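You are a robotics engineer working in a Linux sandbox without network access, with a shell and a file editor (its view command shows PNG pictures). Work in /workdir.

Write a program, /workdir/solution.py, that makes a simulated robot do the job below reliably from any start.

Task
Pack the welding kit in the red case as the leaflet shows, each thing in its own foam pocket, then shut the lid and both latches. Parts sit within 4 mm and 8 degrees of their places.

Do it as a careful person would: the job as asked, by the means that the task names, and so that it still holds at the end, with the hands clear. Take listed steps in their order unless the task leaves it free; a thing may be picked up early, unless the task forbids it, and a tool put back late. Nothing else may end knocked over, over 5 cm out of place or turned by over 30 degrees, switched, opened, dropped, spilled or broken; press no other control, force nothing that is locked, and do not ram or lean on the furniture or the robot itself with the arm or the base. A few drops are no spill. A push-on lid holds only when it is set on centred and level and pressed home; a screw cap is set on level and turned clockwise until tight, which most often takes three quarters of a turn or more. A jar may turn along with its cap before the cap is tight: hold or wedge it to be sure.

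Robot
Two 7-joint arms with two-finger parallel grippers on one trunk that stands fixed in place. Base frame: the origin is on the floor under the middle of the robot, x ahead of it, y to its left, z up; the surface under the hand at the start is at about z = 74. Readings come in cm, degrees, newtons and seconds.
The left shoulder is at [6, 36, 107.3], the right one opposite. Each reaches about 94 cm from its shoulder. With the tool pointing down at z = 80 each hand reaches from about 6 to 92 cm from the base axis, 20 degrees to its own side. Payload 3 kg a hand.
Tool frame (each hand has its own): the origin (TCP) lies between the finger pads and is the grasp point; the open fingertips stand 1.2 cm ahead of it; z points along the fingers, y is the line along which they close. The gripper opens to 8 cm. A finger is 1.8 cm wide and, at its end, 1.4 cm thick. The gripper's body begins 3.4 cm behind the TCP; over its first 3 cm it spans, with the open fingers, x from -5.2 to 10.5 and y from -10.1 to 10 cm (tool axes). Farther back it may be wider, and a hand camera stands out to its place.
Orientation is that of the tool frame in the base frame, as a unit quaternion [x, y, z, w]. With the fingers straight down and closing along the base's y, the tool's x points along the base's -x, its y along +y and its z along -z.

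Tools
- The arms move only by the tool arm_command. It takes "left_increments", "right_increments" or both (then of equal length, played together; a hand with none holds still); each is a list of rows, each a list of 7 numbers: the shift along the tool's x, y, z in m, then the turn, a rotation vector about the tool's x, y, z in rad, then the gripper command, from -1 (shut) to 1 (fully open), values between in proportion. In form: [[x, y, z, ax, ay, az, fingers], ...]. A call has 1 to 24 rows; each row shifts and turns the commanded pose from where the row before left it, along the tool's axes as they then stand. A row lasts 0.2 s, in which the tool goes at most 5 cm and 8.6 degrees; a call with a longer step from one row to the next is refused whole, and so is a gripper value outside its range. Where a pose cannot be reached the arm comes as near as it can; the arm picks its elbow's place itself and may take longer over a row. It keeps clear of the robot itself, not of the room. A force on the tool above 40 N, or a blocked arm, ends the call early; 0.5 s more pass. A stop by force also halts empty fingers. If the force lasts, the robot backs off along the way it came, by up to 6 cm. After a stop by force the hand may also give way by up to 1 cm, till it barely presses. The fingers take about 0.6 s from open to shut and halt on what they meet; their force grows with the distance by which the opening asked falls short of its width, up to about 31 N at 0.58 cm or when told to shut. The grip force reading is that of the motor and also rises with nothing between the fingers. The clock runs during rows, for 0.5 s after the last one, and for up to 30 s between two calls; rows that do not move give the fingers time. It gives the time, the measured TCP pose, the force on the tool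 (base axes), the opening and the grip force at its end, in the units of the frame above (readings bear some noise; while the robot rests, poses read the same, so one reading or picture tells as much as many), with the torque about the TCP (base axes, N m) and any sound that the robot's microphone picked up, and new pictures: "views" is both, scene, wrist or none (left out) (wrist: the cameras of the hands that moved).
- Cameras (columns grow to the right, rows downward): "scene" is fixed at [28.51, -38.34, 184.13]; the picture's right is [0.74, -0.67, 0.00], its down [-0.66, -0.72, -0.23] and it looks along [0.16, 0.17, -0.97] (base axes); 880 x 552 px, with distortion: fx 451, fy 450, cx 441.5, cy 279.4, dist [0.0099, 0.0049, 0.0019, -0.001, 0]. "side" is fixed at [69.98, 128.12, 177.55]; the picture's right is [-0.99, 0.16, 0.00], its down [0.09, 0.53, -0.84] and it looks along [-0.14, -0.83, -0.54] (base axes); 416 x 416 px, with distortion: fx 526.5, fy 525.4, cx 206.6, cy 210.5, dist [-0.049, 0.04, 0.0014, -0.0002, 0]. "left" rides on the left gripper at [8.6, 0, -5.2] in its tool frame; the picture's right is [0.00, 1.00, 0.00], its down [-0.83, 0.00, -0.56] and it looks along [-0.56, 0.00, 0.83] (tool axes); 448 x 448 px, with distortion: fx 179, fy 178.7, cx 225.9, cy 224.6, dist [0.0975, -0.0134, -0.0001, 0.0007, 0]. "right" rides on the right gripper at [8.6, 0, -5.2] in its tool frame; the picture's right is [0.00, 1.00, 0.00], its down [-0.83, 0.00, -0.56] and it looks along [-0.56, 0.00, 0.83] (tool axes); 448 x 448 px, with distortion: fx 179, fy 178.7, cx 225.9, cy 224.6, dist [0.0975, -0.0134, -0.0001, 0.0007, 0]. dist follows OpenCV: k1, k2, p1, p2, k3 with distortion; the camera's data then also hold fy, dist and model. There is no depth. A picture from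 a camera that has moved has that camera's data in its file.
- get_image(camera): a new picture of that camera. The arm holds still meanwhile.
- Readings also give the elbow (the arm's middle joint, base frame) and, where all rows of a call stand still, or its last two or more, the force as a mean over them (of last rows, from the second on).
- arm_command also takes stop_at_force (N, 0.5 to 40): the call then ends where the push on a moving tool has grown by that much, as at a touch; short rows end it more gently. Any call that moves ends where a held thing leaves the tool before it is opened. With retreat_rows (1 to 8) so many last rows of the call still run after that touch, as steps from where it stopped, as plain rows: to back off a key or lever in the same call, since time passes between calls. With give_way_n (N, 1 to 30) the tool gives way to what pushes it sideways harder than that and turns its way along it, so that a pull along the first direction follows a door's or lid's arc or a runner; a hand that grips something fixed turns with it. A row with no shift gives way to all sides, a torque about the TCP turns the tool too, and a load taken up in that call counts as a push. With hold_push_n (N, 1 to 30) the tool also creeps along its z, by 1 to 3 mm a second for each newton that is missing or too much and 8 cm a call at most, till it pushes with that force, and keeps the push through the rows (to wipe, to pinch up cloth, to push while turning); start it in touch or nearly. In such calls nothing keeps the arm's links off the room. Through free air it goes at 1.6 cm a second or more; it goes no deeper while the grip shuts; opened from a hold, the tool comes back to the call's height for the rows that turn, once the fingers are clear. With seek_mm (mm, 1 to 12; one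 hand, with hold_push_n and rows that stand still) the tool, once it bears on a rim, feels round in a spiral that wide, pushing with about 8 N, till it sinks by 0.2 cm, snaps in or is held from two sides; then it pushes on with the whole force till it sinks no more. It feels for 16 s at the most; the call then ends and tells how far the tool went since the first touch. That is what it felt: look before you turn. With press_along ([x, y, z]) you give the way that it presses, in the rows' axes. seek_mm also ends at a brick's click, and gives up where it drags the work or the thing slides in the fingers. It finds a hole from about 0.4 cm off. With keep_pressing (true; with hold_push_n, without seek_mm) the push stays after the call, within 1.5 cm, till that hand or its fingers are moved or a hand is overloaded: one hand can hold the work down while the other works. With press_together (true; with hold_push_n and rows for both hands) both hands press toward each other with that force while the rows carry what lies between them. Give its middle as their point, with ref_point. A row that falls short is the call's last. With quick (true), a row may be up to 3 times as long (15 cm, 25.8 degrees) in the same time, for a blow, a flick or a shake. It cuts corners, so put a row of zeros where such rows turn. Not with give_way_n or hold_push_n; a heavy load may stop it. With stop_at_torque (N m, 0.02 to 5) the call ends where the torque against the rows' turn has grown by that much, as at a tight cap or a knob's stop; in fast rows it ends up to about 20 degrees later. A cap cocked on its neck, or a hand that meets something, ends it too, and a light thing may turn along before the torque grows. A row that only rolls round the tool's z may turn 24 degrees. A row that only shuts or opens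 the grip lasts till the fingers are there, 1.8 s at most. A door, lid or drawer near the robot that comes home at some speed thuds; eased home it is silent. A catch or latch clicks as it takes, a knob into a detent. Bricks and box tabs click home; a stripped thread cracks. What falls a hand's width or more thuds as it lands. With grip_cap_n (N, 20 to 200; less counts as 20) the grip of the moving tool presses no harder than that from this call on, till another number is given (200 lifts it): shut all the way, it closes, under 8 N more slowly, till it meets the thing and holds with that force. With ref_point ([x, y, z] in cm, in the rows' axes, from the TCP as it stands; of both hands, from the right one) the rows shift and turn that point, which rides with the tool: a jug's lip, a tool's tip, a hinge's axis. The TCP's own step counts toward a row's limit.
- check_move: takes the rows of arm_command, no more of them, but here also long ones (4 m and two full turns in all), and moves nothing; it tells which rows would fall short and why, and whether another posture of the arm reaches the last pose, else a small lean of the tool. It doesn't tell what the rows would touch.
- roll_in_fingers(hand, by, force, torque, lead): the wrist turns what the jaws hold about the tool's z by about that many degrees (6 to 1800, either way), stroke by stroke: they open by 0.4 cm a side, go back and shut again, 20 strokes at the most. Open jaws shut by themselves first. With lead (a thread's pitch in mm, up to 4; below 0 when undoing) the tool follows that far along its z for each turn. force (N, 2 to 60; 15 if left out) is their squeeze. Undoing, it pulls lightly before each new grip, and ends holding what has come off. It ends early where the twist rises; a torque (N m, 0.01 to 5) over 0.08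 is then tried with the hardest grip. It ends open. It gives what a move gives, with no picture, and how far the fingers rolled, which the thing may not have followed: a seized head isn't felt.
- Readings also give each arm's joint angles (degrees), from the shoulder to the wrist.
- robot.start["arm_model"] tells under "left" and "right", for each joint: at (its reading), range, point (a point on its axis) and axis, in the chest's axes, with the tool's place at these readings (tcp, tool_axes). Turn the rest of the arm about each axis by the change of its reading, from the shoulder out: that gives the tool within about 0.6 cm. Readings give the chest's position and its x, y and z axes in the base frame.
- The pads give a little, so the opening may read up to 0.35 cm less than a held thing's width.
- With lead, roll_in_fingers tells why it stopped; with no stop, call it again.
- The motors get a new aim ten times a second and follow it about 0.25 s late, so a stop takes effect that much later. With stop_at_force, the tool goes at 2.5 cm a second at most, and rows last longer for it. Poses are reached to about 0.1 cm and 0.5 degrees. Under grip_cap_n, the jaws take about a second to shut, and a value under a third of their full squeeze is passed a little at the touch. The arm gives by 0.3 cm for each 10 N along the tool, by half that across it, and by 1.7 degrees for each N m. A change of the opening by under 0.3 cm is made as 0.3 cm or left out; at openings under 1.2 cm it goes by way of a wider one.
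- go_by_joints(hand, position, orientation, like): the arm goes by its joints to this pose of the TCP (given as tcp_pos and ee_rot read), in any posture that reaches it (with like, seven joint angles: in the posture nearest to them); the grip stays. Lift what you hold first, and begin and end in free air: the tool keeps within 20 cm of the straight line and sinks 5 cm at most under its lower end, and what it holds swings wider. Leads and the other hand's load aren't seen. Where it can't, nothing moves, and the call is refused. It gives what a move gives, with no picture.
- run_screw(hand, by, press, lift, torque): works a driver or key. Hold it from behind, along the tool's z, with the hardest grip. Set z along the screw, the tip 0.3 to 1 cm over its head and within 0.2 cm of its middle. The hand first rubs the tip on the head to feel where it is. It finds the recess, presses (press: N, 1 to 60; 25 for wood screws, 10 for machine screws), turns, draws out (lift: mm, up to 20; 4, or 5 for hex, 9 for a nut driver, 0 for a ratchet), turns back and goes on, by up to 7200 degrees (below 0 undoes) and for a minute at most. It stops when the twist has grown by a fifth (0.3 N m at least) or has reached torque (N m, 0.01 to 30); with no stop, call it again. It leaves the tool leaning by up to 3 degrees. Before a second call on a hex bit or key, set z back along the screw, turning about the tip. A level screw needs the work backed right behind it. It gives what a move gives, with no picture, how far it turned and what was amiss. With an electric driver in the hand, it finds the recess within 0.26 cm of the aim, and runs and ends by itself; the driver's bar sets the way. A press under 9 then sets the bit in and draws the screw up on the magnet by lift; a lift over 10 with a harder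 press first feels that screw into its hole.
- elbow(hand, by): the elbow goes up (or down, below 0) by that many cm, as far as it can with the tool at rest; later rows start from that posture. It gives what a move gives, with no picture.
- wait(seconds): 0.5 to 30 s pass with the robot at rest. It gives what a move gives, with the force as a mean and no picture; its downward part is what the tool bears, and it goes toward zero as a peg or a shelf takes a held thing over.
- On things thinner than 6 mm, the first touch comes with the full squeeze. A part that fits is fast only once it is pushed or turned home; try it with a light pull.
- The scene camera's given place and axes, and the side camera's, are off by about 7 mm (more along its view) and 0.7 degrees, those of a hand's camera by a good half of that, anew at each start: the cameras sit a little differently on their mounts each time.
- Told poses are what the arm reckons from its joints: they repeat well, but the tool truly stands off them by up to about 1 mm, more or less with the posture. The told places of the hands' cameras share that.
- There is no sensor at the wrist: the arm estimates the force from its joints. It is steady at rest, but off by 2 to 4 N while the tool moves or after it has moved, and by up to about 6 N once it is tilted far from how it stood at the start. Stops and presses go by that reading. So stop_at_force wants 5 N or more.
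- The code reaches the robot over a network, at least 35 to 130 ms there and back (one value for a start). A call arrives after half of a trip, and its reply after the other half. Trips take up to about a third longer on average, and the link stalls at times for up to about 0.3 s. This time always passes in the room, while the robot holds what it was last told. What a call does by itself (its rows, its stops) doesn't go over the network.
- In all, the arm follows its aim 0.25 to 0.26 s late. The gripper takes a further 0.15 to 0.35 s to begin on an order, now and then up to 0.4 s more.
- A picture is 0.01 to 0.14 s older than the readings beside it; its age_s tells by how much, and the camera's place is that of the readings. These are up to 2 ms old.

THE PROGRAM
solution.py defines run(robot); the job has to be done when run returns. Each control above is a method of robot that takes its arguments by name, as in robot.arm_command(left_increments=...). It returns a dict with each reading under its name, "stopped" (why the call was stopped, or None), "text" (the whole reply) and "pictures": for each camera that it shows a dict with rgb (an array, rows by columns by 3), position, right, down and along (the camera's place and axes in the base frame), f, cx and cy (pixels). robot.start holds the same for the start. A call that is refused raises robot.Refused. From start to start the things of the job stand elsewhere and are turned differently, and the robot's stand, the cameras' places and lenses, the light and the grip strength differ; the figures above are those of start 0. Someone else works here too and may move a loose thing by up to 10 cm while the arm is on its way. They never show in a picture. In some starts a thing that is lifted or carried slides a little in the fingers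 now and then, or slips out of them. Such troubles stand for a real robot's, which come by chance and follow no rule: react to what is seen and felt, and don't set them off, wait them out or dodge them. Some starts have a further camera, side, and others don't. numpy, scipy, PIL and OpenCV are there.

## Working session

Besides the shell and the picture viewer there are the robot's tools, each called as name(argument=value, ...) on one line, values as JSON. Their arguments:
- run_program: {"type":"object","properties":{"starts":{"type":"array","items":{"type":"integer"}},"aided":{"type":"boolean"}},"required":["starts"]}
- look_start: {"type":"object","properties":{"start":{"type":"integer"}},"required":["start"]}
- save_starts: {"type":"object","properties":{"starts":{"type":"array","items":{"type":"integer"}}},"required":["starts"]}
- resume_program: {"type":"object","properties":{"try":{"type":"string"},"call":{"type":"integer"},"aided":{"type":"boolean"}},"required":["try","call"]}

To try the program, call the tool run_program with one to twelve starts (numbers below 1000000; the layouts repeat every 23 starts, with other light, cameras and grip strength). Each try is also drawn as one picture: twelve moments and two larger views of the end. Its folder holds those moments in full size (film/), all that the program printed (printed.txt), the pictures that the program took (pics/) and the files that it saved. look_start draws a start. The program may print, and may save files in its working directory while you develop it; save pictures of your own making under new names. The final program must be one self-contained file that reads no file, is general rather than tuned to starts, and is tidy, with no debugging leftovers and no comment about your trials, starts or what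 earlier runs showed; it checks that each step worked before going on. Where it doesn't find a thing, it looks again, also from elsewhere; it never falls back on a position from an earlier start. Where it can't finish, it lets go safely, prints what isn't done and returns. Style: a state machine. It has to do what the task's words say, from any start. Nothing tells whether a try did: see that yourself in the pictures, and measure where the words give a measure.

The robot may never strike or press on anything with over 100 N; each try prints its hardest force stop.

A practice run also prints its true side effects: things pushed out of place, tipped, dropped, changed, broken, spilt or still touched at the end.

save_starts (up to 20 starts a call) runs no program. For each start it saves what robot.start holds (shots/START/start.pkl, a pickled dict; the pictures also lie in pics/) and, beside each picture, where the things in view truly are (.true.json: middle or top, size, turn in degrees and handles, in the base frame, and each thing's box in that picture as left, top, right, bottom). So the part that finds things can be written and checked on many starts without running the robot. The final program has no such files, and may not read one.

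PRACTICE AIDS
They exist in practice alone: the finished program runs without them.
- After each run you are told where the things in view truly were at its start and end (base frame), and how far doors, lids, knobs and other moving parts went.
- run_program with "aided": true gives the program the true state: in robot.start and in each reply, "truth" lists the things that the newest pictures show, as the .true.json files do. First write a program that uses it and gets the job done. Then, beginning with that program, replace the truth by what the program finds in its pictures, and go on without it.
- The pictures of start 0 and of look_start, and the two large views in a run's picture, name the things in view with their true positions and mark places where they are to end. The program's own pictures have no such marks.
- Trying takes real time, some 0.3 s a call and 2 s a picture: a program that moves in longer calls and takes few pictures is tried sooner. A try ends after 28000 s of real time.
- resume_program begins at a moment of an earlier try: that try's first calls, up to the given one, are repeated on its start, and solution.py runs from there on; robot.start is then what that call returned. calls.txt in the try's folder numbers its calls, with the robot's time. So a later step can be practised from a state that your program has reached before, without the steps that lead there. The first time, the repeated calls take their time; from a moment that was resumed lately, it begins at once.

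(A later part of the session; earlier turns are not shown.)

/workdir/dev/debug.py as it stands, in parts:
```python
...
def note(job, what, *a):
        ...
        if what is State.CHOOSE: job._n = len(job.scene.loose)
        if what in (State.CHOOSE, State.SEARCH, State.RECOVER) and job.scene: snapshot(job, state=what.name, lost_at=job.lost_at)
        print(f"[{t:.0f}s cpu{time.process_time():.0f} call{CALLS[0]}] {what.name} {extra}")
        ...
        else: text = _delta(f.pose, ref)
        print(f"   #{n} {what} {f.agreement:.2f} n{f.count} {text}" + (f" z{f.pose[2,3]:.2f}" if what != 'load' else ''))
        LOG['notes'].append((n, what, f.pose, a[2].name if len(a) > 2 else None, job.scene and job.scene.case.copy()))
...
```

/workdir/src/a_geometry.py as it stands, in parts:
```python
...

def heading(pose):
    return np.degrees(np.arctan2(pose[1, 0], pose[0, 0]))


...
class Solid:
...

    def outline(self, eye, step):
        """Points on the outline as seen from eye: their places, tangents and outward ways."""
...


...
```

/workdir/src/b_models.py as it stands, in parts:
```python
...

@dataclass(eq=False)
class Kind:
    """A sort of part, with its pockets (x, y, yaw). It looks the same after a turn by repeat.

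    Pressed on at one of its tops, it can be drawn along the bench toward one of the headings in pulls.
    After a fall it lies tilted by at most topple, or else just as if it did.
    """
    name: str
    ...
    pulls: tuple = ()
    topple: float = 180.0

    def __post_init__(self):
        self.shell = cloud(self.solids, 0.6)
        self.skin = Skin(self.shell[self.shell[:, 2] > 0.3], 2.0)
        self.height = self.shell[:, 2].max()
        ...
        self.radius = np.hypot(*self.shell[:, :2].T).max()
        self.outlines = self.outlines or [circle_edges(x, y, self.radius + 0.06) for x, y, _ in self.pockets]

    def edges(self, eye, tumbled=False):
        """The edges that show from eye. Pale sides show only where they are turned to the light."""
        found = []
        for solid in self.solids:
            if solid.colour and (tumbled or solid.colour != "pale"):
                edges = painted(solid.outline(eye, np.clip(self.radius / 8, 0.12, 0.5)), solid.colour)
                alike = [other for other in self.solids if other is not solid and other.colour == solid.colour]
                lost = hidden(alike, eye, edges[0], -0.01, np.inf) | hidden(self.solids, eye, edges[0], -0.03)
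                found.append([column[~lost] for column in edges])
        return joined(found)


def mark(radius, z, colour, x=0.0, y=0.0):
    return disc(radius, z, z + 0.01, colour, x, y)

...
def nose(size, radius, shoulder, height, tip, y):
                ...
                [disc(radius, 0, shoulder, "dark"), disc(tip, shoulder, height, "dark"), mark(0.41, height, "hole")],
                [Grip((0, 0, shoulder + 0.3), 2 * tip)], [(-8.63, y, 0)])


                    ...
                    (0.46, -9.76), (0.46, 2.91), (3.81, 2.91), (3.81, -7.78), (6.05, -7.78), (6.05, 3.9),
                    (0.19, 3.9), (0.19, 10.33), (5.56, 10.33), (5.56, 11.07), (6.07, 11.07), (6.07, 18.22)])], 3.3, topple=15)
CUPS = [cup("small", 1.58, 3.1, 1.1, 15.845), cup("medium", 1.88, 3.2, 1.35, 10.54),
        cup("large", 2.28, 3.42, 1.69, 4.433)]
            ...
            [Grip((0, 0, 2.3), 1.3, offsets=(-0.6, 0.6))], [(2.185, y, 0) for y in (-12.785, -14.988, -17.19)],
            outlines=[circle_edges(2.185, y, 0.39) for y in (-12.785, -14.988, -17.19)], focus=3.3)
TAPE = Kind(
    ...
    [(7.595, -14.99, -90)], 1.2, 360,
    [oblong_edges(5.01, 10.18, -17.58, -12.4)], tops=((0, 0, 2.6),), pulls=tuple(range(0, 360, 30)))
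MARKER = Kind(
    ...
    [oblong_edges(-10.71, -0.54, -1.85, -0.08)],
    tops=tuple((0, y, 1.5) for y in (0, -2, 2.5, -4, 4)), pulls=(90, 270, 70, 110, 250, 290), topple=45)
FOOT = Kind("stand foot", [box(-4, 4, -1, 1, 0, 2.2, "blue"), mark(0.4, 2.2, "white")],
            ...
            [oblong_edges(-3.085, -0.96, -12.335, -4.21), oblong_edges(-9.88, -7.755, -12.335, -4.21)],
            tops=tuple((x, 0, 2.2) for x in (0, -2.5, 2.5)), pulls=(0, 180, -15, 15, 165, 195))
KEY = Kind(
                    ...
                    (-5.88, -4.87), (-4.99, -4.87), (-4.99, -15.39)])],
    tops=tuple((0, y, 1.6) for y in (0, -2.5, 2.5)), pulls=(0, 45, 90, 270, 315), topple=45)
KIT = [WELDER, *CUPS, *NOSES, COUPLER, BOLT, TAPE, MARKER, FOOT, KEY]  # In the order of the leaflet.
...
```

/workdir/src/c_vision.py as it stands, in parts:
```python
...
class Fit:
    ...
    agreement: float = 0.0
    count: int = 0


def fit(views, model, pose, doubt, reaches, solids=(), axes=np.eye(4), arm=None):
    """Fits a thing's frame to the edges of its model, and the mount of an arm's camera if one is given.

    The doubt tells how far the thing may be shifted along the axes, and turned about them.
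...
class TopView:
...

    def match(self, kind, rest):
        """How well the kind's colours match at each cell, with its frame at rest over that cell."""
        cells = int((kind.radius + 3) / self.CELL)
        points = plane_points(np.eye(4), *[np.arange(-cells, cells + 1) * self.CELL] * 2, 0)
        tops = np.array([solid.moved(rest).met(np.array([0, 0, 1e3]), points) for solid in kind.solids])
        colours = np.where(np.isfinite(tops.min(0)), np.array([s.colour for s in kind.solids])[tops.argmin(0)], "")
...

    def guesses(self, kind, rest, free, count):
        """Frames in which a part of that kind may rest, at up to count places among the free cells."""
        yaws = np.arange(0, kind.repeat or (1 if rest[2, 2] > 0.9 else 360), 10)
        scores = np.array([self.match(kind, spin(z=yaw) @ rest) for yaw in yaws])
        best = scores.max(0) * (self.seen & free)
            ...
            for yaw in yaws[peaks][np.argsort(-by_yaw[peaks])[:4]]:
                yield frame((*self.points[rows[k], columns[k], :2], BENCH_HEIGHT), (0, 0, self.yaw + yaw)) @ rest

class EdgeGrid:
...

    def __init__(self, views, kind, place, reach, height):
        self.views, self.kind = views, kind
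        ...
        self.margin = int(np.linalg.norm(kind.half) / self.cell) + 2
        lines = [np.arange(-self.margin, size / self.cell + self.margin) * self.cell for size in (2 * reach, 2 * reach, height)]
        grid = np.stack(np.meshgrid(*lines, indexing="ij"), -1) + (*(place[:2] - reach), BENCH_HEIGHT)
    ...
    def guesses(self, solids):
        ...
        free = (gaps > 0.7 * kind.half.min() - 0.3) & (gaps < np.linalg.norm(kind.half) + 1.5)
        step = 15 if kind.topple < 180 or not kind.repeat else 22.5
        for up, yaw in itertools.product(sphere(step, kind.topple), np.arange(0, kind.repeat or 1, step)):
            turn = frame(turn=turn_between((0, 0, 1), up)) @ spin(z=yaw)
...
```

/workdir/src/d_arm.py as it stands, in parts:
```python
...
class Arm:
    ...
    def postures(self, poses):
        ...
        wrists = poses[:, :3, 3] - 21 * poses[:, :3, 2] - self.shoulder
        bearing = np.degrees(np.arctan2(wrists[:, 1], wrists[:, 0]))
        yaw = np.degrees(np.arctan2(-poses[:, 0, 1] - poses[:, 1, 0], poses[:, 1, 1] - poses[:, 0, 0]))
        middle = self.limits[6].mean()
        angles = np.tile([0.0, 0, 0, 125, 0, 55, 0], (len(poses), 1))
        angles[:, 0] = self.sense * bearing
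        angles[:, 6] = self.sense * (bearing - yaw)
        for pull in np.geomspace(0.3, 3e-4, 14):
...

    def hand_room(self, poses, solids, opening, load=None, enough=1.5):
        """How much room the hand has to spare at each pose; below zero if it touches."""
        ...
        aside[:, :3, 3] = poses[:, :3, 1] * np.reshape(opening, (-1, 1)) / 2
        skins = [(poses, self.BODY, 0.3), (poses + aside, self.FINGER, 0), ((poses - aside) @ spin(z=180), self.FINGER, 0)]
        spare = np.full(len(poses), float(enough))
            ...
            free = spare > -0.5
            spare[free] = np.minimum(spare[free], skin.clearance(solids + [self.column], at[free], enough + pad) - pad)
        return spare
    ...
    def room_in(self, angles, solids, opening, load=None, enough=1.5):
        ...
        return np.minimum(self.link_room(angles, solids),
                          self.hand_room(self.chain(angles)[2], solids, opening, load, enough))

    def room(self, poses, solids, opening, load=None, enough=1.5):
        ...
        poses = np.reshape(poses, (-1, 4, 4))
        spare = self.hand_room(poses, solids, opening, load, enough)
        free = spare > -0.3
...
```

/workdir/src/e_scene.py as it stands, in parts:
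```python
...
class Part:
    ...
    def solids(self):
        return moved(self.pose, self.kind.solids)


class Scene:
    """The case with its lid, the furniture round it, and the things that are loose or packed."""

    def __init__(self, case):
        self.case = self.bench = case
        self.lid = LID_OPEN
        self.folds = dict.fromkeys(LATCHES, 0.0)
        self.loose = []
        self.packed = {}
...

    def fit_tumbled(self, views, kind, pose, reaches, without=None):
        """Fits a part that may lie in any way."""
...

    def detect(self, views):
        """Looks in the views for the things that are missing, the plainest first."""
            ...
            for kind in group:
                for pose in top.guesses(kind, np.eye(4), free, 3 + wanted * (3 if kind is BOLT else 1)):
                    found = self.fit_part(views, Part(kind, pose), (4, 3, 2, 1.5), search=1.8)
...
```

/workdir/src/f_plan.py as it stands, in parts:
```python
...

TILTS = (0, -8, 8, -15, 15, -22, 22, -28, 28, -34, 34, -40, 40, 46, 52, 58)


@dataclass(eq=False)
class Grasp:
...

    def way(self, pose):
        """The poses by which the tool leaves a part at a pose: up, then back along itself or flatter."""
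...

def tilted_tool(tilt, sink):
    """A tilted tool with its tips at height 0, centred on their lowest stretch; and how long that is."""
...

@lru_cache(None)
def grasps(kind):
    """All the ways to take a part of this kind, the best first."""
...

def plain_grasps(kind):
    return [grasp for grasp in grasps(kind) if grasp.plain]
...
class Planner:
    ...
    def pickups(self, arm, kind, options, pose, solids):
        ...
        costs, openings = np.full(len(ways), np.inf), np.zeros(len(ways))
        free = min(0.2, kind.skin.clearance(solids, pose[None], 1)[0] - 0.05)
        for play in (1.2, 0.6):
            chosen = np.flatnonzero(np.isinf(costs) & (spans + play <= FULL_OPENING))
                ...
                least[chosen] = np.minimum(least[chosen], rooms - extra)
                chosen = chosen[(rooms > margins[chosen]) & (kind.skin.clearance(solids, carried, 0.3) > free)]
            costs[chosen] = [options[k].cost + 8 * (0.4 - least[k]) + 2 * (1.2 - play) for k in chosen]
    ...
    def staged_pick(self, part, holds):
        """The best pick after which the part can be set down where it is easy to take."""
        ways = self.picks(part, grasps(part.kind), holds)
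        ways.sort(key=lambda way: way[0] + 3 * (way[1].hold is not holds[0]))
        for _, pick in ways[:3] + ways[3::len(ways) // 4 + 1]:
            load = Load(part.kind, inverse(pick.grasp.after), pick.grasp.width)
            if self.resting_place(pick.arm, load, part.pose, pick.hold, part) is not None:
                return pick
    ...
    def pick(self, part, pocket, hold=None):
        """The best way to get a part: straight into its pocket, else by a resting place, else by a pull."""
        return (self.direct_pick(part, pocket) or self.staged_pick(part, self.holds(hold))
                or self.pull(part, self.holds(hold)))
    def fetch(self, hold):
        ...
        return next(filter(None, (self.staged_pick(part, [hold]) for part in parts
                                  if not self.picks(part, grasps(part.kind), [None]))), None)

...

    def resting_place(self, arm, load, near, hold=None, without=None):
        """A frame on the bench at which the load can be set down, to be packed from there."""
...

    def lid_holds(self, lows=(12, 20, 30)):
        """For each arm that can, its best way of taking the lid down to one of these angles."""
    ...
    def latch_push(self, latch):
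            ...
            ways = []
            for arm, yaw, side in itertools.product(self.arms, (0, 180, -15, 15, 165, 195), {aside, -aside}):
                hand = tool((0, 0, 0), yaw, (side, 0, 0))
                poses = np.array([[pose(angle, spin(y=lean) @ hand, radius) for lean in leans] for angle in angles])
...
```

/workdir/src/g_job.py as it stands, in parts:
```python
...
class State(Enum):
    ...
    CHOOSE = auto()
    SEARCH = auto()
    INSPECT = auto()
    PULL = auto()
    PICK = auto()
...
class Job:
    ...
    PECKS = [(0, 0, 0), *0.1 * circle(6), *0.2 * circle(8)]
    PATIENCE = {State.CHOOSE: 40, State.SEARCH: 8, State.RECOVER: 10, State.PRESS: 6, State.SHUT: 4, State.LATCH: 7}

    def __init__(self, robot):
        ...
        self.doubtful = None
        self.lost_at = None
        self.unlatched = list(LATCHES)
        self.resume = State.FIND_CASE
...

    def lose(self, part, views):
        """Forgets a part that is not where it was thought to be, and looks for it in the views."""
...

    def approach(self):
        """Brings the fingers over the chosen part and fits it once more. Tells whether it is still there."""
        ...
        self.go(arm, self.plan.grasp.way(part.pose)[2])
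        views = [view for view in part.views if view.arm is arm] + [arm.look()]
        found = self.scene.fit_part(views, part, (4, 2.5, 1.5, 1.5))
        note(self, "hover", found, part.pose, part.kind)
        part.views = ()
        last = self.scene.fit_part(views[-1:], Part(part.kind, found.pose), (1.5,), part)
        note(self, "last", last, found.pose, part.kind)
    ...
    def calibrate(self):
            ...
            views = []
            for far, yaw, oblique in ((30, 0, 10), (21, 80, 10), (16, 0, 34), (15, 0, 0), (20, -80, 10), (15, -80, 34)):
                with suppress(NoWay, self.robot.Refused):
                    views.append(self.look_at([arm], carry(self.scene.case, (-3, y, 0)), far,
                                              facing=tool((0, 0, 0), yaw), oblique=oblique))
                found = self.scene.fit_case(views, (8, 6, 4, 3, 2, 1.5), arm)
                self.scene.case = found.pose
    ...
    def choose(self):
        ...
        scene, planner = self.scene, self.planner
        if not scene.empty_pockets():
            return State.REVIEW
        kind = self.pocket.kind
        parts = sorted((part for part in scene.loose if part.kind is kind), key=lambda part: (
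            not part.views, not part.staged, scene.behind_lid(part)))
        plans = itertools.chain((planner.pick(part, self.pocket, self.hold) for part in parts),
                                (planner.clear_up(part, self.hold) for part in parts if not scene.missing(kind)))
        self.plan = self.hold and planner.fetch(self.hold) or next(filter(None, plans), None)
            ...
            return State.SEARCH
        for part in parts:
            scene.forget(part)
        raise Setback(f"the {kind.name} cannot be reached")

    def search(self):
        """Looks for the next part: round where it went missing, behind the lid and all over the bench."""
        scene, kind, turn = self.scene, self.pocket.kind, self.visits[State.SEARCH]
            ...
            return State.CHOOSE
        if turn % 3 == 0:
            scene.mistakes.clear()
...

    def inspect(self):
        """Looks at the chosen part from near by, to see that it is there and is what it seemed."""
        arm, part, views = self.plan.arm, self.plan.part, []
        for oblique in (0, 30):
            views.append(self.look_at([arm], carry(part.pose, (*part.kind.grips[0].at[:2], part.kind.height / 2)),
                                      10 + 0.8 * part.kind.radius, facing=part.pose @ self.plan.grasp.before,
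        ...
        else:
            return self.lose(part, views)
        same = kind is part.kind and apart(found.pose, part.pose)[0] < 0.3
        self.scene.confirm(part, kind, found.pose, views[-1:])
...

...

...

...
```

```bash
cd /workdir
cat > tmp/e1.py <<'E'
from sub import *
# geometry
sub('src/a_geometry.py','''    def outline(self, eye, step):''','''    def sections(self):
        """The directions in which flat fingers hold it, each with points where they bear, brought to its middle."""
        turn, points = self.pose[:3, :3], self.local(self.shell(0.2))
        found = [(sign * axis, 1 - axis) for axis in np.eye(3)[2 * self.round:] for sign in (-1, 1)]
        if self.round:
            found += [(normal, (0, 0, 1)) for normal in carry(spin(z=heading(self.pose.T @ spin(y=-90))), circle(24))]
        return [(turn @ normal, carry(self.pose, points * kept)) for normal, kept in found]

    def outline(self, eye, step):''')
sub('src/a_geometry.py','''carry(spin(z=heading(self.pose.T @ spin(y=-90))), circle(24))''','''carry(spin(z=bearing(turn[2])), circle(24))''')
sub('src/a_geometry.py','''def heading(pose):
    return np.degrees(np.arctan2(pose[1, 0], pose[0, 0]))
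''','''def bearing(way):
    return np.degrees(np.arctan2(way[1], way[0]))


def heading(pose):
    return bearing(pose[:, 0])
''')
sub('src/d_arm.py','''        bearing = np.degrees(np.arctan2(wrists[:, 1], wrists[:, 0]))
''','')
sub('src/d_arm.py','self.sense * bearing\n','self.sense * bearing(wrists.T)\n')
sub('src/d_arm.py','(bearing - yaw)','(bearing(wrists.T) - yaw)')
# models
sub('src/b_models.py','''    After a fall it lies tilted by at most topple, or else just as if it did.
''','''    After a fall it is tilted by at most topple, or else looks just as if it were; on its side, by lying.
    It is then held by one of its cores, and may be let go with a tilt of up to sway.
''')
sub('src/b_models.py','''    topple: float = 180.0
''','''    topple: float = 180.0
    lying: float = 90.0
    cores: list = None
    sway: float = 20.0
''')
sub('src/b_models.py','''for x, y, _ in self.pockets]

''','''for x, y, _ in self.pockets]
        self.cores = self.cores or self.solids[:1]
        side, top = np.sin(np.radians(self.lying)), np.cos(np.radians(self.lying))
        self.ups = np.array([(0, 0, 1), (side, 0, top), (-side, 0, top), (0, 1, 0), (0, -1, 0), (0, 0, -1)])

    def laid(self, pose, up):
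        """The frame turned about the part's middle until its direction up is up, and lowered onto the bench."""
        pose = turned(pose @ shift(*self.middle), turn_between(pose[:3, :3] @ up, (0, 0, 1))) @ shift(*-self.middle)
        return shift(z=BENCH_HEIGHT - carry(pose, self.shell)[:, 2].min()) @ pose

    def settled(self, pose):
        """The nearest frame in which the part rests on the bench."""
        ups = self.ups if self.repeat else carry(spin(z=bearing(pose[2])), self.ups)
        return self.laid(pose, ups[(ups @ pose[2, :3]).argmax()])

''')
sub('src/b_models.py','''[(-8.63, y, 0)])''','''[(-8.63, y, 0)],
                cores=[disc(radius, 0, shoulder), disc(tip, 0, height)])''')
sub('src/b_models.py','''(6.07, 18.22)])], 3.3, topple=15)''','''(6.07, 18.22)])], 3.3,
    topple=15, cores=[box(-6.76, -0.6, -2.2, -0.4, 0, 4.15)], sway=0)''')
sub('src/b_models.py','''-17.19)], focus=3.3)''','''-17.19)], focus=3.3,
            lying=82, cores=[disc(0.65, 2.5, 3.3), disc(0.3, 0, 3.3)], sway=0)''')
sub('src/b_models.py','''pulls=tuple(range(0, 360, 30)))''','''pulls=tuple(range(0, 360, 30)),
    cores=[box(-2.45, 2.45, -2.45, 2.45, 0, 2.6)])''')
sub('src/b_models.py','''250, 290), topple=45)''','''250, 290), topple=45,
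    cores=[box(-0.75, 0.75, y - 1, y + 1, 0.4, 1.1) for y in (0, -2, 2.8, -4, 4)], sway=7)''')
sub('src/b_models.py','''165, 195))''','''165, 195),
            cores=[box(x - 1, x + 1, -1, 1, 0, 2.2) for x in (0, -1.5, 1.5, -3, 3)], sway=7)''')
sub('src/b_models.py','''270, 315), topple=45)''','''270, 315), topple=45,
    cores=[box(-0.78, 0.78, y - 1, y + 1, 0.17, 1.41) for y in (-1.7, 1.7, -2.5, 2.5)]
    + [box(x - 1, x + 1, -0.3, 0.3, 0.7, 0.9) for x in (2.6, 4.5)], sway=7)''')
# vision
sub('src/c_vision.py','''        step = 15 if kind.topple < 180 or not kind.repeat else 22.5
''','''        step = np.clip(90 / np.linalg.norm(kind.half), 6, 22.5) if kind.repeat else 15
''')
sub('src/c_vision.py','''    def __init__(self, views, kind, place, reach, height):''','''    def __init__(self, views, kind, place, reach):''')
sub('src/c_vision.py','''for size in (2 * reach, 2 * reach, height)]''','''for size in (2 * reach, 2 * reach, 8.5)]''')
sub('src/c_vision.py','''    def match(self, kind, rest):
        """How well the kind's colours match at each cell, with its frame at rest over that cell."""''','''    def match(self, kind, yaw):
        """How well the kind's colours match at each cell, with its frame over that cell and turned by yaw."""''')
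sub('src/c_vision.py','solid.moved(rest).met','solid.moved(spin(z=yaw)).met')
sub('src/c_vision.py','''    def guesses(self, kind, rest, free, count):
        """Frames in which a part of that kind may rest, at up to count places among the free cells."""
        yaws = np.arange(0, kind.repeat or (1 if rest[2, 2] > 0.9 else 360), 10)
        scores = np.array([self.match(kind, spin(z=yaw) @ rest) for yaw in yaws])''','''    def guesses(self, kind, free, count):
        """Frames in which a part of that kind may stand, at up to count places among the free cells."""
        yaws = np.arange(0, kind.repeat or 1, 10)
        scores = np.array([self.match(kind, yaw) for yaw in yaws])''')
sub('src/c_vision.py','(0, 0, self.yaw + yaw)) @ rest','(0, 0, self.yaw + yaw))')
sub('src/e_scene.py','top.guesses(kind, np.eye(4), free,','top.guesses(kind, free,')
# scene
sub('src/e_scene.py','''@dataclass(eq=False)
class Part:
    """A thing that lies loose, the views in which it was last seen from near by, and whether it was put there."""''','''def has_fallen(pose):
    """Whether a part in this frame does anything but stand on the bench."""
    return bool(pose[2, 2] < 0.999 or pose[2, 3] > BENCH_HEIGHT + 0.3)


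@dataclass(eq=False)
class Part:
    """A thing that lies loose, the views in which it was last seen from near by, and whether a hand left it there."""''')
sub('src/e_scene.py','''        return moved(self.pose, self.kind.solids)

''','''        return moved(self.pose, self.kind.solids)

    @property
    def middle(self):
        return carry(self.pose, self.kind.middle)

    @property
    def fallen(self):
        return has_fallen(self.pose)

''')
between('src/e_scene.py','    def fit_tumbled(','    def detect(','''    def fit_tumbled(self, views, kind, pose, doubt=(0.4, 0.4, 0.4, 8, 8, 8)):
        """Fits a part that may lie in any way."""
        solids = [solid for solid in self.supports()[1:] if solid.distance(pose[:3, 3]) < 12]
        centred = fit(views, lambda eye: carry_edges(shift(*-kind.middle), kind.edges(eye + kind.middle, True)),
                      pose @ shift(*kind.middle), doubt, (6, 4, 2.5, 1.5), solids)
        return replace(centred, pose=centred.pose @ shift(*-kind.middle))

    def find_tumbled(self, views, kind, place, reach):
        """The best fit of a part that lies in any way, about so near to a place."""
        solids, tried, fits = self.supports(), [], []
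        for pose in EdgeGrid(views, kind, place, reach).guesses(solids):
            same = [np.linalg.norm((other - pose) @ (*kind.middle, 1)) < 1 and
                    (apart(other, pose)[1] if kind.repeat else np.linalg.norm(turn_between(other[:3, 2], pose[:3, 2]))) < 25
                    for other in tried]
            if len(tried) < 16 and not any(same) and distance(solids, carry(pose, kind.shell)).min() > -0.8:
                tried.append(pose)
                fits.append(self.fit_tumbled(views, kind, pose))
        fits = [found for found in fits if -0.4 < distance(solids, carry(found.pose, kind.shell)).min() < 1.8]
        return max(fits, key=Fit.merit, default=Fit(frame(place)))

    def settle(self, views, kind, pose):
        """The frame of a fallen part, set right onto the bench if it rests there alone."""
        if kind is MARKER:
            pose = pose @ frame(kind.middle, (0, bearing(pose[2, [2, 0]]), 0)) @ shift(*-kind.middle)
        rest = kind.settled(pose)
        alone = distance(self.supports()[1:], carry(rest, kind.shell)).min() > 0.2
        if abs((rest - pose)[2] @ (*kind.middle, 1)) > 0.4 or apart(rest, pose)[1] > (30 if alone else 5):
            return pose
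        return self.fit_tumbled(views, kind, rest, (0.4, 0.4, 0.003, 0.02, 0.02, 8)).pose

    def pocket_under(self, part):
        """The empty pocket in which a fallen part happens to sit as it should, if any."""
        for pocket in self.empty_pockets():
            local = inverse(self.case @ pocket.pose) @ part.pose
            period = part.kind.repeat or 1
            yaw = period * round(heading(local) / period)
            far, angle = apart(local, spin(z=yaw))
            if pocket.kind is part.kind and far < 0.3 and angle < 5:
                return pocket, pocket.pose @ spin(z=yaw)
        return None

''')
sub('src/c_vision.py','''    count: int = 0

''','''    count: int = 0

    def merit(self):
        return (self.agreement - 0.35) * self.count

''')
# plan
sub('src/f_plan.py','''def tilted_tool(''','''@lru_cache(None)
def tilted_tool(''')
sub('src/f_plan.py','''def plain_grasps(kind):''','''def rests(load):
    """The ways to set a load down, the best first: a cost, how many regrasps follow, and its direction that is up."""
    kind = load.kind
    sways = [sway for sway in (0, -7, 7, -14, 14, -20, 20) if abs(sway) <= kind.sway]
    ups = np.vstack([kind.ups @ (spin(y=sway) @ load.pose)[:3, :3].T for sway in sways])
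    lowest = np.minimum((BODY_CORNERS @ ups.T).min(0) - 0.3, (FINGER_CORNERS @ ups.T).min(0))
    clear = (lowest > (carry(load.pose, kind.shell) @ ups.T).min(0) + 0.1) & (ups[:, 2] < -0.47) & (np.abs(ups[:, 1]) < 0.3)
    ways = [(25 * regrasps + 0.4 * abs(sway), regrasps, up) for (sway, regrasps), up
            in zip(itertools.product(sways, (0, 1, 1, 2, 2, 2)), ups @ load.pose[:3, :3])]
    return sorted(itertools.compress(ways, clear), key=lambda way: way[0])


def tumbled_grasps(kind, pose, most=2):
    """The ways to take a part that lies in any way, after which at most so many regrasps stand it up."""
    result = []
    for core in moved(pose, kind.cores):
        shell = core.shell(0.3)
        for (normal, section), sink in itertools.product(core.sections(), (1.2, 0.8, 0.5, 0.3)):
            rise, tips = np.degrees(np.arcsin(np.clip(normal[2], -1, 1))), section[:, 2].max() - sink
            middle = section[section[:, 2] > tips].mean(0)
            for lean in {0, int(np.clip(rise, -12, 12))} if abs(rise) < (20 if core.round else 46) else ():
                across = frame(middle, (0, 0, bearing(normal) - 90)) @ spin(x=lean)
                aligned = frame(middle, turn_between(normal, across[:3, 1])) @ shift(*-middle) @ pose
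                if not kind.repeat:
                    aligned = aligned @ spin(z=bearing(aligned[2] if abs(normal @ pose[:3, 2]) > 0.5
                                                       else across[:3, 0] @ aligned[:3, :3] + 1e-6))
                cost = (0.25 * abs(rise - lean) + 0.3 * abs(lean) + 5 * (1.2 - sink)
                        + 0.6 * np.linalg.norm(middle - carry(pose, kind.middle)))
                for tilt in TILTS:
                    at = across @ shift(z=tips - middle[2]) @ tilted_tool(tilt, sink)[0]
                    result.append(Grasp(inverse(pose) @ at, inverse(aligned) @ at, np.ptp(shell @ normal),
                                        np.ptp(shell @ across[:3, 1]), cost + 0.08 * abs(tilt), 1.8, plain=False))
    rooms = Arm.hand_room(np.array([grasp.before for grasp in result]), kind.solids, [grasp.span + 0.6 for grasp in result])
    ways = [(grasp, rests(grasp.load(kind))) for grasp in itertools.compress(result, rooms > 0.05)]
    return sorted((replace(grasp, cost=grasp.cost + rest[0][0]) for grasp, rest in ways if rest and rest[0][1] <= most),
                  key=lambda grasp: grasp.cost)


def grasps_of(part):
    return tumbled_grasps(part.kind, part.pose) if part.fallen else grasps(part.kind)


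def plain_grasps(kind):''')
sub('src/f_plan.py','''                    aligned = aligned @ spin(z=bearing(aligned[2] if abs(normal @ pose[:3, 2]) > 0.5
                                                       else across[:3, 0] @ aligned[:3, :3] + 1e-6))''','''                    by_ends = abs(normal @ pose[:3, 2]) > 0.5
                    aligned = aligned @ spin(z=bearing(aligned[2]) if by_ends else bearing(normal @ pose[:3, :3]) - 90)''')
sub('src/f_plan.py','''    def way(self, pose):''','''    def load(self, kind):
        return Load(kind, inverse(self.after), self.width)

    def way(self, pose):''')
sub('src/f_plan.py','''46, 52, 58)
''','''46, 52, 58)
BODY_CORNERS, FINGER_CORNERS = cloud(PALM + CAMERA_BODY + WRIST, 20), cloud(fingers(0), 20)
''')
sub('src/d_arm.py','''    def hand_room(self, poses,''','''    @classmethod
    def hand_room(cls, poses,''')
sub('src/d_arm.py','''[(poses, self.BODY, 0.3), (poses + aside, self.FINGER, 0), ((poses - aside) @ spin(z=180), self.FINGER, 0)]''','''[(poses, cls.BODY, 0.3), (poses + aside, cls.FINGER, 0), ((poses - aside) @ spin(z=180), cls.FINGER, 0)]''')
sub('src/d_arm.py','skin.clearance(solids + [self.column], at[free]','skin.clearance(solids, at[free]')
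sub('src/d_arm.py','self.hand_room(self.chain(angles)[2], solids, opening','self.hand_room(self.chain(angles)[2], solids + [self.column], opening')
sub('src/d_arm.py','spare = self.hand_room(poses, solids, opening','spare = self.hand_room(poses, solids + [self.column], opening')
sub('src/f_plan.py','''        free = min(0.2, kind.skin.clearance(solids, pose[None], 1)[0] - 0.05)
''','''        free = np.clip(kind.skin.clearance(solids, pose[None], 1)[0] - 0.05, -0.3, 0.2)
        needed = (-np.inf if has_fallen(pose) else free, free, free, free)
''')
sub('src/f_plan.py','carried, 0.3) > free)]','carried, 0.3) > needed[stage])]')
sub('src/f_plan.py','''        ways = self.picks(part, grasps(part.kind), holds)
''','''        ways = self.picks(part, grasps_of(part), holds)
''')
sub('src/f_plan.py','''            load = Load(part.kind, inverse(pick.grasp.after), pick.grasp.width)
            if self.resting_place(pick.arm, load, part.pose,''','''            if self.resting_place(pick.arm, pick.grasp.load(part.kind), part.pose,''')
sub('src/f_plan.py','''        return (self.direct_pick(part, pocket) or''','''        if part.fallen:
            return self.staged_pick(part, self.holds(hold))
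        return (self.direct_pick(part, pocket) or''')
sub('src/f_plan.py','if not self.picks(part, grasps(part.kind), [None])','if not self.picks(part, grasps_of(part), [None])')
between('src/f_plan.py','    def resting_place(','    def lid_holds(','''    def spots(self, arm, load, up, near, hold=None, without=None):
        """Frames on the bench in which the load can be let go with its direction up turned up, the best first."""
        scene, kind = self.scene, load.kind
        spots = plane_points(scene.bench, np.arange(-18, 25, 2.0), np.arange(-42, 48, 2.0), -FOAM_HEIGHT).reshape(-1, 3)
        things = scene.fixtures(LID_OPEN)[1:] + scene.things(without)
        spots = spots[distance(things, spots + (0, 0, 1.5)) > 3]
        turns = np.array([spin(z=yaw) @ kind.laid(np.eye(4), up) for yaw in range(0, 360, 15 if kind.repeat else 45)])
        poses = (np.array([shift(x, y) for x, y, _ in spots]).reshape(-1, 1, 4, 4) @ turns).reshape(-1, 4, 4)
        bounds = moved(scene.bench, [box(-40, -20.6, -60, 150, -5, 5), box(10, 48, -27, 27, -5, 5), box(-40, 48, 46, 90, -5, 5)])
        rooms = Skin(cloud(kind.solids, 1.5), 3).clearance(things + bounds, poses, 4 if up[2] > 0.99 else 7)
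        costs = (0.04 * np.linalg.norm((poses - near)[:, :3, 3], axis=1) - rooms + self.jitter(len(poses))
                 + 0.2 * np.maximum(carry(inverse(scene.bench), poses[:, :3, 3])[:, 0] - 13, 0))
        poses = poses[[k for k in np.argsort(costs) if rooms[k] > 1.0]]
        solids = self.obstacles(arm, hold, without)
        for first in range(0, len(poses), 200):
            batch = poses[first:first + 200]
            batch = batch[arm.room(batch @ inverse(load.pose), solids, load.width + 1.2) > 0.1]
            yield from (pose for pose in batch[::len(batch) // 5 + 1]
                        if np.isfinite(self.pickups(arm, kind, [held(load)], pose, solids)[0][0]))

    def resting_place(self, arm, load, near, hold=None, without=None):
        """A frame in which the load can be let go, to be packed from there or else turned further upright."""
        kind, later = load.kind, self.scene.fixtures(LID_OPEN) + self.scene.things(without)
        for _, regrasps, up in rests(load)[:1]:
            if regrasps:
                next_grasps = dict.fromkeys(self.arms, tumbled_grasps(
                    kind, kind.settled(kind.laid(np.eye(4), up)), regrasps - 1)[:100])
            else:
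                pocket, options = next(pocket for pocket in self.scene.empty_pockets() if pocket.kind is kind), plain_grasps(kind)
                next_grasps = {hand: [grasp for grasp, (cost, _) in zip(options, self.insertions(hand, options, pocket, 0.12))
                                      if np.isfinite(cost)] for hand in self.arms}
            for pose in self.spots(arm, load, up, near, hold, without):
                if any(np.isfinite(self.pickups(hand, kind, choice, kind.settled(pose), later)[0]).sum() > 1
                       for hand, choice in next_grasps.items() if choice):
                    return pose
        return None

    def any_place(self, arm):
        """A frame in which an arm can let go of its load, whatever is to follow."""
        for _, _, up in rests(arm.load):
            for pose in self.spots(arm, arm.load, up, arm.pose):
                return pose
        raise NoWay(f"there is no place to set the {arm.load.kind.name} down")

''')
# job
sub('src/g_job.py','''    SEARCH = auto()
''','''    SEARCH = auto()
    TRACE = auto()
''')
sub('src/g_job.py','self.lost_at = None\n        self.unl','self.lost = None\n        self.unl')
sub('src/g_job.py','State.SEARCH: 8,','State.SEARCH: 6, State.TRACE: 12,')
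between('src/g_job.py','    def lose(','    def approach(','''    def look_round(self, arms, target, stations):
        """Looks at a point from as many of these stations (distance, yaw, obliqueness) as can be taken."""
        views = []
        for far, yaw, oblique in stations:
            with suppress(NoWay, self.robot.Refused):
                views.append(self.look_at(arms, target, far, facing=tool((0, 0, 0), yaw), oblique=oblique))
        return views

    def lose(self, part):
        """Forgets a part that is not as it was thought to be, so that it is traced."""
        self.scene.forget(part)
        self.lost = part
        return State.CHOOSE

''')
sub('src/g_job.py','''        views = [view for view in part.views if view.arm is arm] + [arm.look()]
        found = self.scene.fit_part(views, part, (4, 2.5, 1.5, 1.5))
        note(self, "hover", found, part.pose, part.kind)
        part.views = ()
''','''        views, part.views = [view for view in part.views if view.arm is arm], ()
        if part.fallen:
            return True
        views.append(arm.look())
        found = self.scene.fit_part(views, part, (4, 2.5, 1.5, 1.5))
        note(self, "hover", found, part.pose, part.kind)
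''')
sub('src/g_job.py','''            for far, yaw, oblique in ((30, 0, 10), (21, 80, 10), (16, 0, 34), (15, 0, 0), (20, -80, 10), (15, -80, 34)):
                with suppress(NoWay, self.robot.Refused):
                    views.append(self.look_at([arm], carry(self.scene.case, (-3, y, 0)), far,
                                              facing=tool((0, 0, 0), yaw), oblique=oblique))
''','''            for station in ((30, 0, 10), (21, 80, 10), (16, 0, 34), (15, 0, 0), (20, -80, 10), (15, -80, 34)):
                views += self.look_round([arm], carry(self.scene.case, (-3, y, 0)), [station])
''')
sub('src/g_job.py','''        if not scene.empty_pockets():
            return State.REVIEW
''','''        if self.lost:
            return State.TRACE
        if not scene.empty_pockets():
            return State.REVIEW
''')
sub('src/g_job.py','''        plans = itertools.chain((planner.pick(part, self.pocket, self.hold) for part in parts),
''','''        first = [part for part in scene.loose if part.fallen] + [part for part in parts if not part.fallen]
        plans = itertools.chain((planner.pick(part, self.pocket, self.hold) for part in first),
''')
sub('src/g_job.py','''        for part in parts:
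            scene.forget(part)
        raise''','''        scene.loose.remove(parts[0])
        self.lost = parts[0]
        raise''')
between('src/g_job.py','''        """Looks for the next part: round''','        if turn % 3 == 0:','''        """Looks for the next part behind the lid and all over the bench."""
        scene, kind, turn = self.scene, self.pocket.kind, self.visits[State.SEARCH]
''')
sub('src/g_job.py','''    def inspect(self):''','''    def trace(self):
        """Looks all round the place where a part went missing. It may have been moved, or lie in any way."""
        scene, kind, place = self.scene, self.lost.kind, self.lost.middle * (1, 1, 0) + (0, 0, BENCH_HEIGHT + 3)
        views = self.look_round(self.free_arms(), place, ((22, 0, 0), (17, 0, 34), (17, 90, 30), (17, 180, 30), (17, -90, 30)))
        if kind is WELDER or not (self.lost.staged or self.lost.fallen):
            scene.detect(views)
        fits = []
        for offset in self.TILES if len(views) > 1 and scene.missing(kind) > 0 else ():
            fits.append(scene.find_tumbled(views, kind, place + offset, 6))
            note(self, "tile", fits[-1], frame(place), kind)
            if fits[-1].agreement > 0.65 and fits[-1].count > 80:
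                break
        for found in sorted((found for found in fits if found.agreement > 0.4), key=Fit.merit, reverse=True)[:3]:
            middle, far = carry(found.pose, kind.middle), 10 + 0.8 * kind.radius
            near = self.look_round([views[-1].arm], middle, ((far, -40, 10), (far, 50, 30), (far, 170, 30)))
            found = scene.find_tumbled(views[1:] + near, kind, middle, 1.5)
            note(self, "traced", found, frame(place), kind)
            if found.agreement > 0.45 and found.count > 60:
                scene.take_in(Part(kind, scene.settle(views[1:] + near, kind, found.pose), views[-1:]))
                break
        self.lost = None
        return State.CHOOSE

    def inspect(self):''')
sub('src/g_job.py','''        for oblique in (0, 30):
            views.append(self.look_at([arm], carry(part.pose, (*part''','''        for oblique in () if part.fallen else (0, 30):
            views.append(self.look_at([arm], carry(part.pose, (*part''')
sub('src/g_job.py','return self.lose(part, views)','return self.lose(part)')
sub('src/g_job.py','''    PECKS =''','''    TILES = [(0, 0, 0), *12 * circle(4), *17 * circle(8)[1::2]]
    PECKS =''')
between('src/e_scene.py','    def pocket_under(','    def detect(','''    def take_in(self, part):
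        """Takes note of a part that was traced. It may happen to sit in an empty pocket as it should."""
        for pocket in self.empty_pockets():
            local, period = inverse(self.case @ pocket.pose) @ part.pose, part.kind.repeat or 1
            seat = spin(z=period * round(heading(local) / period))
            if pocket.kind is part.kind and apart(local, seat)[0] < 0.3 and apart(local, seat)[1] < 5:
                self.packed[pocket] = pocket.pose @ seat
                return
        self.loose.append(part if part.fallen else replace(part, views=(), staged=False))

''')
sub('src/g_job.py','''        if spot is None:
            raise Setback(f"there is no place to set the {load.kind.name} down")
''','''        if spot is None:
            spot = self.planner.any_place(arm)
''')
sub('src/g_job.py','''        self.scene.loose.append(Part(load.kind, spot, staged=True))
        arm.release(0.8)
        arm.move(shift(z=0.5) @ arm.aim, hover, step=1)
''','''        part = Part(load.kind, load.kind.settled(spot), staged=True)
        self.scene.loose.append(part)
        arm.release(0.8)
        arm.move(shift(z=0.5) @ arm.aim, hover, step=1)
        return self.lose(part) if part.fallen else State.CHOOSE
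''')
sub('src/g_job.py','''else State.CHOOSE
        return State.CHOOSE
''','''else State.CHOOSE
''')
between('src/g_job.py','''        seat, self.doubtful = scene.packed.pop(pocket), None''','    def review(','''        self.lost, self.doubtful = Part(pocket.kind, scene.case @ scene.packed.pop(pocket), staged=True), None
        return State.CHOOSE

''')
sub('src/g_job.py','''self.lost_at, arm.load = arm.pose[:3, 3], None''','''self.lost, arm.load = Part(arm.load.kind, arm.pose @ arm.load.pose, staged=True), None''')
sub('dev/debug.py','lost_at=job.lost_at','lost=job.lost and (job.lost.kind.name, job.lost.pose)')
sub('dev/debug.py','(State.CHOOSE, State.SEARCH, State.RECOVER)','(State.CHOOSE, State.SEARCH, State.RECOVER, State.TRACE)')
sub('dev/debug.py','''+ (f" z{f.pose[2,3]:.2f}" if what != 'load' else ''))''','''+ (f" z{f.pose[2,3]:.2f} t{np.degrees(np.arccos(np.clip(f.pose[2,2],-1,1))):.0f}" if what != 'load' else ''))''')
E
cd tmp && python e1.py && cd .. && ./build.sh dev/debug.py && cat > tmp/t65.py <<'E'
from falls import *
part=int(sys.argv[1]); only=sys.argv[2:] ; res=[]
for i,(run,d,vs,s) in enumerate(falls()):
    t=s['thing']; tag=f"{run[9:]}/{s['first']}"
    if i%2!=part or only and not any(o==tag or o in s['kind'] for o in only): continue
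    if t and t['centre'][2]<70 or s['near']-s['first']<2: continue
    sc,arms,pl=restore(run,d,s,junk=False); kind=KINDS[s['kind']]; t0=time.time()
    views=vs[s['first']:s['near']]; near=vs[s['near']:s['last']]; at=s['at'].copy()
    if t and np.abs(at[:2]-t['centre'][:2]).max()>5.5: at[:2]=np.array(t['centre'][:2])+3
    def desc(f,p=None):
        p=f.pose if p is None else p
        c=S.carry(p,kind.middle); tilt=np.degrees(np.arccos(np.clip(p[2,2],-1,1)))
        return f"a{f.agreement:.2f} n{f.count} e{np.linalg.norm(c-(t['centre'] if t else at)):.1f} t{tilt:.0f}", t and np.linalg.norm(c-t['centre'])<.6 and (abs(tilt-t['tilt'])<5 or kind is S.MARKER)
    f=sc.find_tumbled(views,kind,at,6); g=sc.find_tumbled(views[1:]+near,kind,S.carry(f.pose,kind.middle),1.5); p=sc.settle(views[1:]+near,kind,g.pose)
    a,b,c=desc(f),desc(g),desc(g,p)
    res.append((run,s['first'],p,g.agreement,g.count,c[1]))
    print(('   ' if c[1] else '!! ')+f"{tag} {kind.name[:10]} T{t and t['tilt']} v{len(views)}+{len(near)} | {a[0]} | {b[0]} | {c[0][10:]} {'F' if S.has_fallen(p) else ''} {time.time()-t0:.0f}s",flush=True)
pickle.dump(res,open(f'found{part}.pkl','wb'))
E
cd tmp; (OMP_NUM_THREADS=1 python t65.py 0 > o0.txt 2>&1 & OMP_NUM_THREADS=1 python t65.py 1 > o1.txt 2>&1; wait; cat o0.txt o1.txt | grep -E -v '^   [0-9]+/.*[0-9]  [0-9]+s$')
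```

```text
Still running in the background as job /tmp/bash_jobs.1000/2ae405d39666 (pid 8850).
```

```bash
cat /tmp/bash_jobs.1000/2ae405d39666/stdout /tmp/bash_jobs.1000/2ae405d39666/stderr; cat /workdir/tmp/o[01].txt | wc -l
```

```text
   1/68 small nose T36 v5+2 | a0.72 n472 e0.1 t35 | a0.73 n560 e0.1 t35 |  e0.1 t35 F 14s
!! 1/99 coupler T0 v5+2 | a0.87 n880 e5.1 t1 | a0.86 n1056 e5.1 t0 | 6 e5.1 t0  15s
   1/119 bolt T0 v5+2 | a0.70 n430 e0.2 t3 | a0.64 n522 e0.2 t3 |  e0.2 t3 F 19s
   1/139 tape measu T39 v5+2 | a0.73 n431 e0.1 t40 | a0.69 n510 e0.1 t40 |  e0.1 t40 F 65s
!! 11/165 key TNone v5+2 | a0.84 n436 e7.4 t0 | a0.85 n560 e7.4 t0 |  e7.4 t0  30s
   16/57 large cup  T0 v5+2 | a0.54 n515 e0.1 t1 | a0.52 n655 e0.1 t1 |  e0.1 t1 F 10s
   16/93 coupler T90 v5+2 | a0.74 n626 e0.1 t91 | a0.73 n739 e0.2 t92 |  e0.1 t90 F 14s
   16/134 marker T40 v5+2 | a0.66 n311 e0.0 t12 | a0.67 n371 e0.1 t11 |  e0.1 t10 F 15s
   17/61 large cup  T33 v5+2 | a0.67 n560 e0.1 t33 | a0.68 n649 e0.1 t33 |  e0.1 t33 F 9s
!! 17/86 large nose T55 v5+2 | a0.46 n309 e5.9 t162 | a0.40 n439 e5.2 t148 |  e5.2 t148 F 10s
   18/84 coupler T90 v5+2 | a0.74 n667 e0.1 t90 | a0.74 n755 e0.2 t91 |  e0.2 t90 F 12s
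!! 18/168 key TNone v5+2 | a0.90 n463 e7.7 t1 | a0.89 n563 e7.7 t1 |  e7.7 t0  28s
   2/53 large cup  T0 v5+2 | a0.67 n535 e0.1 t0 | a0.64 n644 e0.1 t1 |  e0.1 t1 F 10s
   2/123 marker T0 v5+2 | a0.79 n300 e0.0 t1 | a0.77 n367 e0.0 t1 |  e0.0 t0 F 12s
   21/65 medium cup T0 v5+2 | a0.64 n546 e0.1 t1 | a0.65 n691 e0.0 t1 |  e0.0 t1 F 9s
!! 21/120 bolt T80 v5+2 | a0.44 n488 e1.5 t71 | a0.46 n592 e0.6 t73 |  e0.6 t73 F 15s
   21/141 bolt T0 v5+2 | a0.80 n431 e0.0 t1 | a0.75 n552 e0.0 t1 |  e0.0 t1 F 14s
   4/48 medium cup T90 v5+2 | a0.91 n392 e0.1 t90 | a0.88 n481 e0.1 t90 |  e0.1 t90 F 10s
   4/68 small nose T70 v5+2 | a0.68 n480 e0.0 t69 | a0.65 n576 e0.0 t68 |  e0.0 t68 F 12s
   4/103 bolt T110 v5+2 | a0.70 n457 e0.1 t113 | a0.64 n544 e0.1 t112 |  e0.1 t112 F 15s
   4/123 bolt T83 v5+2 | a0.47 n485 e0.3 t91 | a0.55 n612 e0.1 t80 |  e0.1 t82 F 14s
   6/92 bolt T82 v5+2 | a0.53 n515 e0.2 t80 | a0.59 n607 e0.1 t81 |  e0.1 t81 F 15s
   9/39 medium cup T90 v5+2 | a0.77 n376 e0.1 t90 | a0.75 n461 e0.1 t91 |  e0.1 t90 F 12s
   9/124 marker T12 v5+2 | a0.80 n315 e0.1 t12 | a0.75 n360 e0.1 t13 |  e0.1 t12 F 16s
!! 9/189 key TNone v5+2 | a0.27 n275 e47.1 t5 | a0.19 n362 e47.3 t17 |  e47.3 t17 F 34s
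   1/109 bolt T82 v5+2 | a0.63 n465 e0.1 t86 | a0.58 n501 e0.1 t83 |  e0.1 t82 F 18s
   1/129 bolt T82 v5+2 | a0.57 n424 e0.1 t78 | a0.64 n511 e0.1 t82 |  e0.1 t82 F 19s
   1/149 marker T135 v5+2 | a0.77 n302 e0.1 t45 | a0.72 n371 e0.1 t1 |  e0.1 t0 F 15s
   11/42 small cup  T90 v5+2 | a0.67 n444 e0.1 t88 | a0.70 n560 e0.1 t88 |  e0.1 t88 F 12s
!! 11/150 stand foot T0 v5+2 | a0.87 n310 e8.1 t1 | a0.88 n351 e8.1 t1 |  e8.0 t0  16s
   16/42 small cup  T90 v5+2 | a0.76 n446 e0.1 t90 | a0.77 n539 e0.1 t90 |  e0.1 t90 F 11s
!! 16/77 large nose T33 v5+2 | a0.36 n295 e8.4 t108 | a0.42 n373 e8.3 t165 |  e8.3 t165 F 12s
!! 17/71 small nose T0 v5+2 | a0.39 n350 e9.3 t143 | a0.36 n401 e9.3 t142 |  e9.3 t142 F 11s
   17/155 marker T173 v5+2 | a0.83 n314 e0.0 t7 | a0.80 n360 e0.1 t7 |  e0.1 t7 F 14s
   21/42 small cup  T90 v5+2 | a0.83 n428 e0.1 t90 | a0.80 n546 e0.1 t90 |  e0.1 t90 F 11s
   21/156 marker T90 v5+2 | a0.73 n289 e0.1 t46 | a0.75 n358 e0.1 t47 |  e0.1 t0 F 13s
   4/58 large cup  T9 v5+2 | a0.65 n565 e0.1 t8 | a0.63 n678 e0.1 t8 |  e0.1 t8 F 10s
   4/78 medium nos T180 v5+2 | a0.70 n265 e0.1 t178 | a0.74 n406 e0.1 t179 |  e0.0 t180 F 9s
   4/113 bolt T78 v5+2 | a0.67 n445 e0.0 t74 | a0.65 n527 e0.1 t75 |  e0.1 t75 F 15s
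!! 4/165 key TNone v5+2 | a0.85 n469 e6.1 t21 | a0.87 n565 e6.1 t20 |  e6.1 t20 F 29s
!! 6/102 bolt T83 v5+2 | a0.41 n529 e7.4 t84 | a0.37 n549 e7.6 t87 |  e7.5 t82 F 14s
   6/137 stand foot T180 v5+2 | a0.83 n250 e0.0 t179 | a0.84 n290 e0.1 t179 |  e0.1 t179 F 16s
!! 6/160 key TNone v5+2 | a0.75 n435 e7.4 t1 | a0.80 n525 e7.4 t1 |  e7.4 t0  33s
   9/79 coupler T48 v5+2 | a0.79 n809 e0.0 t48 | a0.82 n984 e0.0 t48 |  e0.0 t48 F 14s
   9/99 bolt T83 v5+2 | a0.52 n501 e0.2 t76 | a0.47 n576 e0.2 t81 |  e0.1 t82 F 16s
86
```

```bash
cd /workdir/tmp && cat > t66.py <<'E'
from falls import *
tags=sys.argv[1:]; ims=[];lab=[]
F={(r[0],r[1]):r for p in (0,1) for r in pickle.load(open(f'found{p}.pkl','rb'))}
for run,d,vs,s in falls():
    tag=f"{run[9:]}/{s['first']}"
    if tag in tags:
        t=s['thing']; print(tag,t['centre'],t['tilt'],t['foot_top_z'],s['at'].round(1),S.carry(S.inverse(s['case']),t['centre']).round(1))
        for v in [vs[s['first']+1],vs[s['first']+2],vs[s['first']+3]]+vs[s['near']:s['last']]:
            c=v.project(np.array(t['centre'])); h=round(3.2*179/np.linalg.norm(v.eye-t['centre']))
            ims.append(canvas(v,(*(c-h),*(c+h)),220/2/h,170)[0][:215,:215]); lab.append(tag)
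mont(ims,5,'a.png',labels=lab)
E
python t66.py 17/86 16/77 17/71 21/120 6/102
```

```text
16/77 [45.8, -0.9, 79.0] 33 [76.0, 81.9] [45.5 -4.2 81.5] [-5.8 13.2  2.8]
17/71 [37.1, 8.0, 77.9] 0 [76.2, 79.7] [37.6  7.2 81.9] [-9.4 17.2  1.7]
17/86 [37.9, -5.1, 77.5] 55 [73.7, 81.2] [38.  -4.5 82. ] [-8.7  4.1  1.3]
21/120 [52.6, -23.3, 76.7] 80 [75.6, 77.8] [ 51.  -23.3  82. ] [ -3.9 -14.    0.5]
6/102 [49.2, 32.6, 74.5] 83 [73.5, 75.5] [49.9 34.4 80.4] [-7.3 41.7 -1.7]
```

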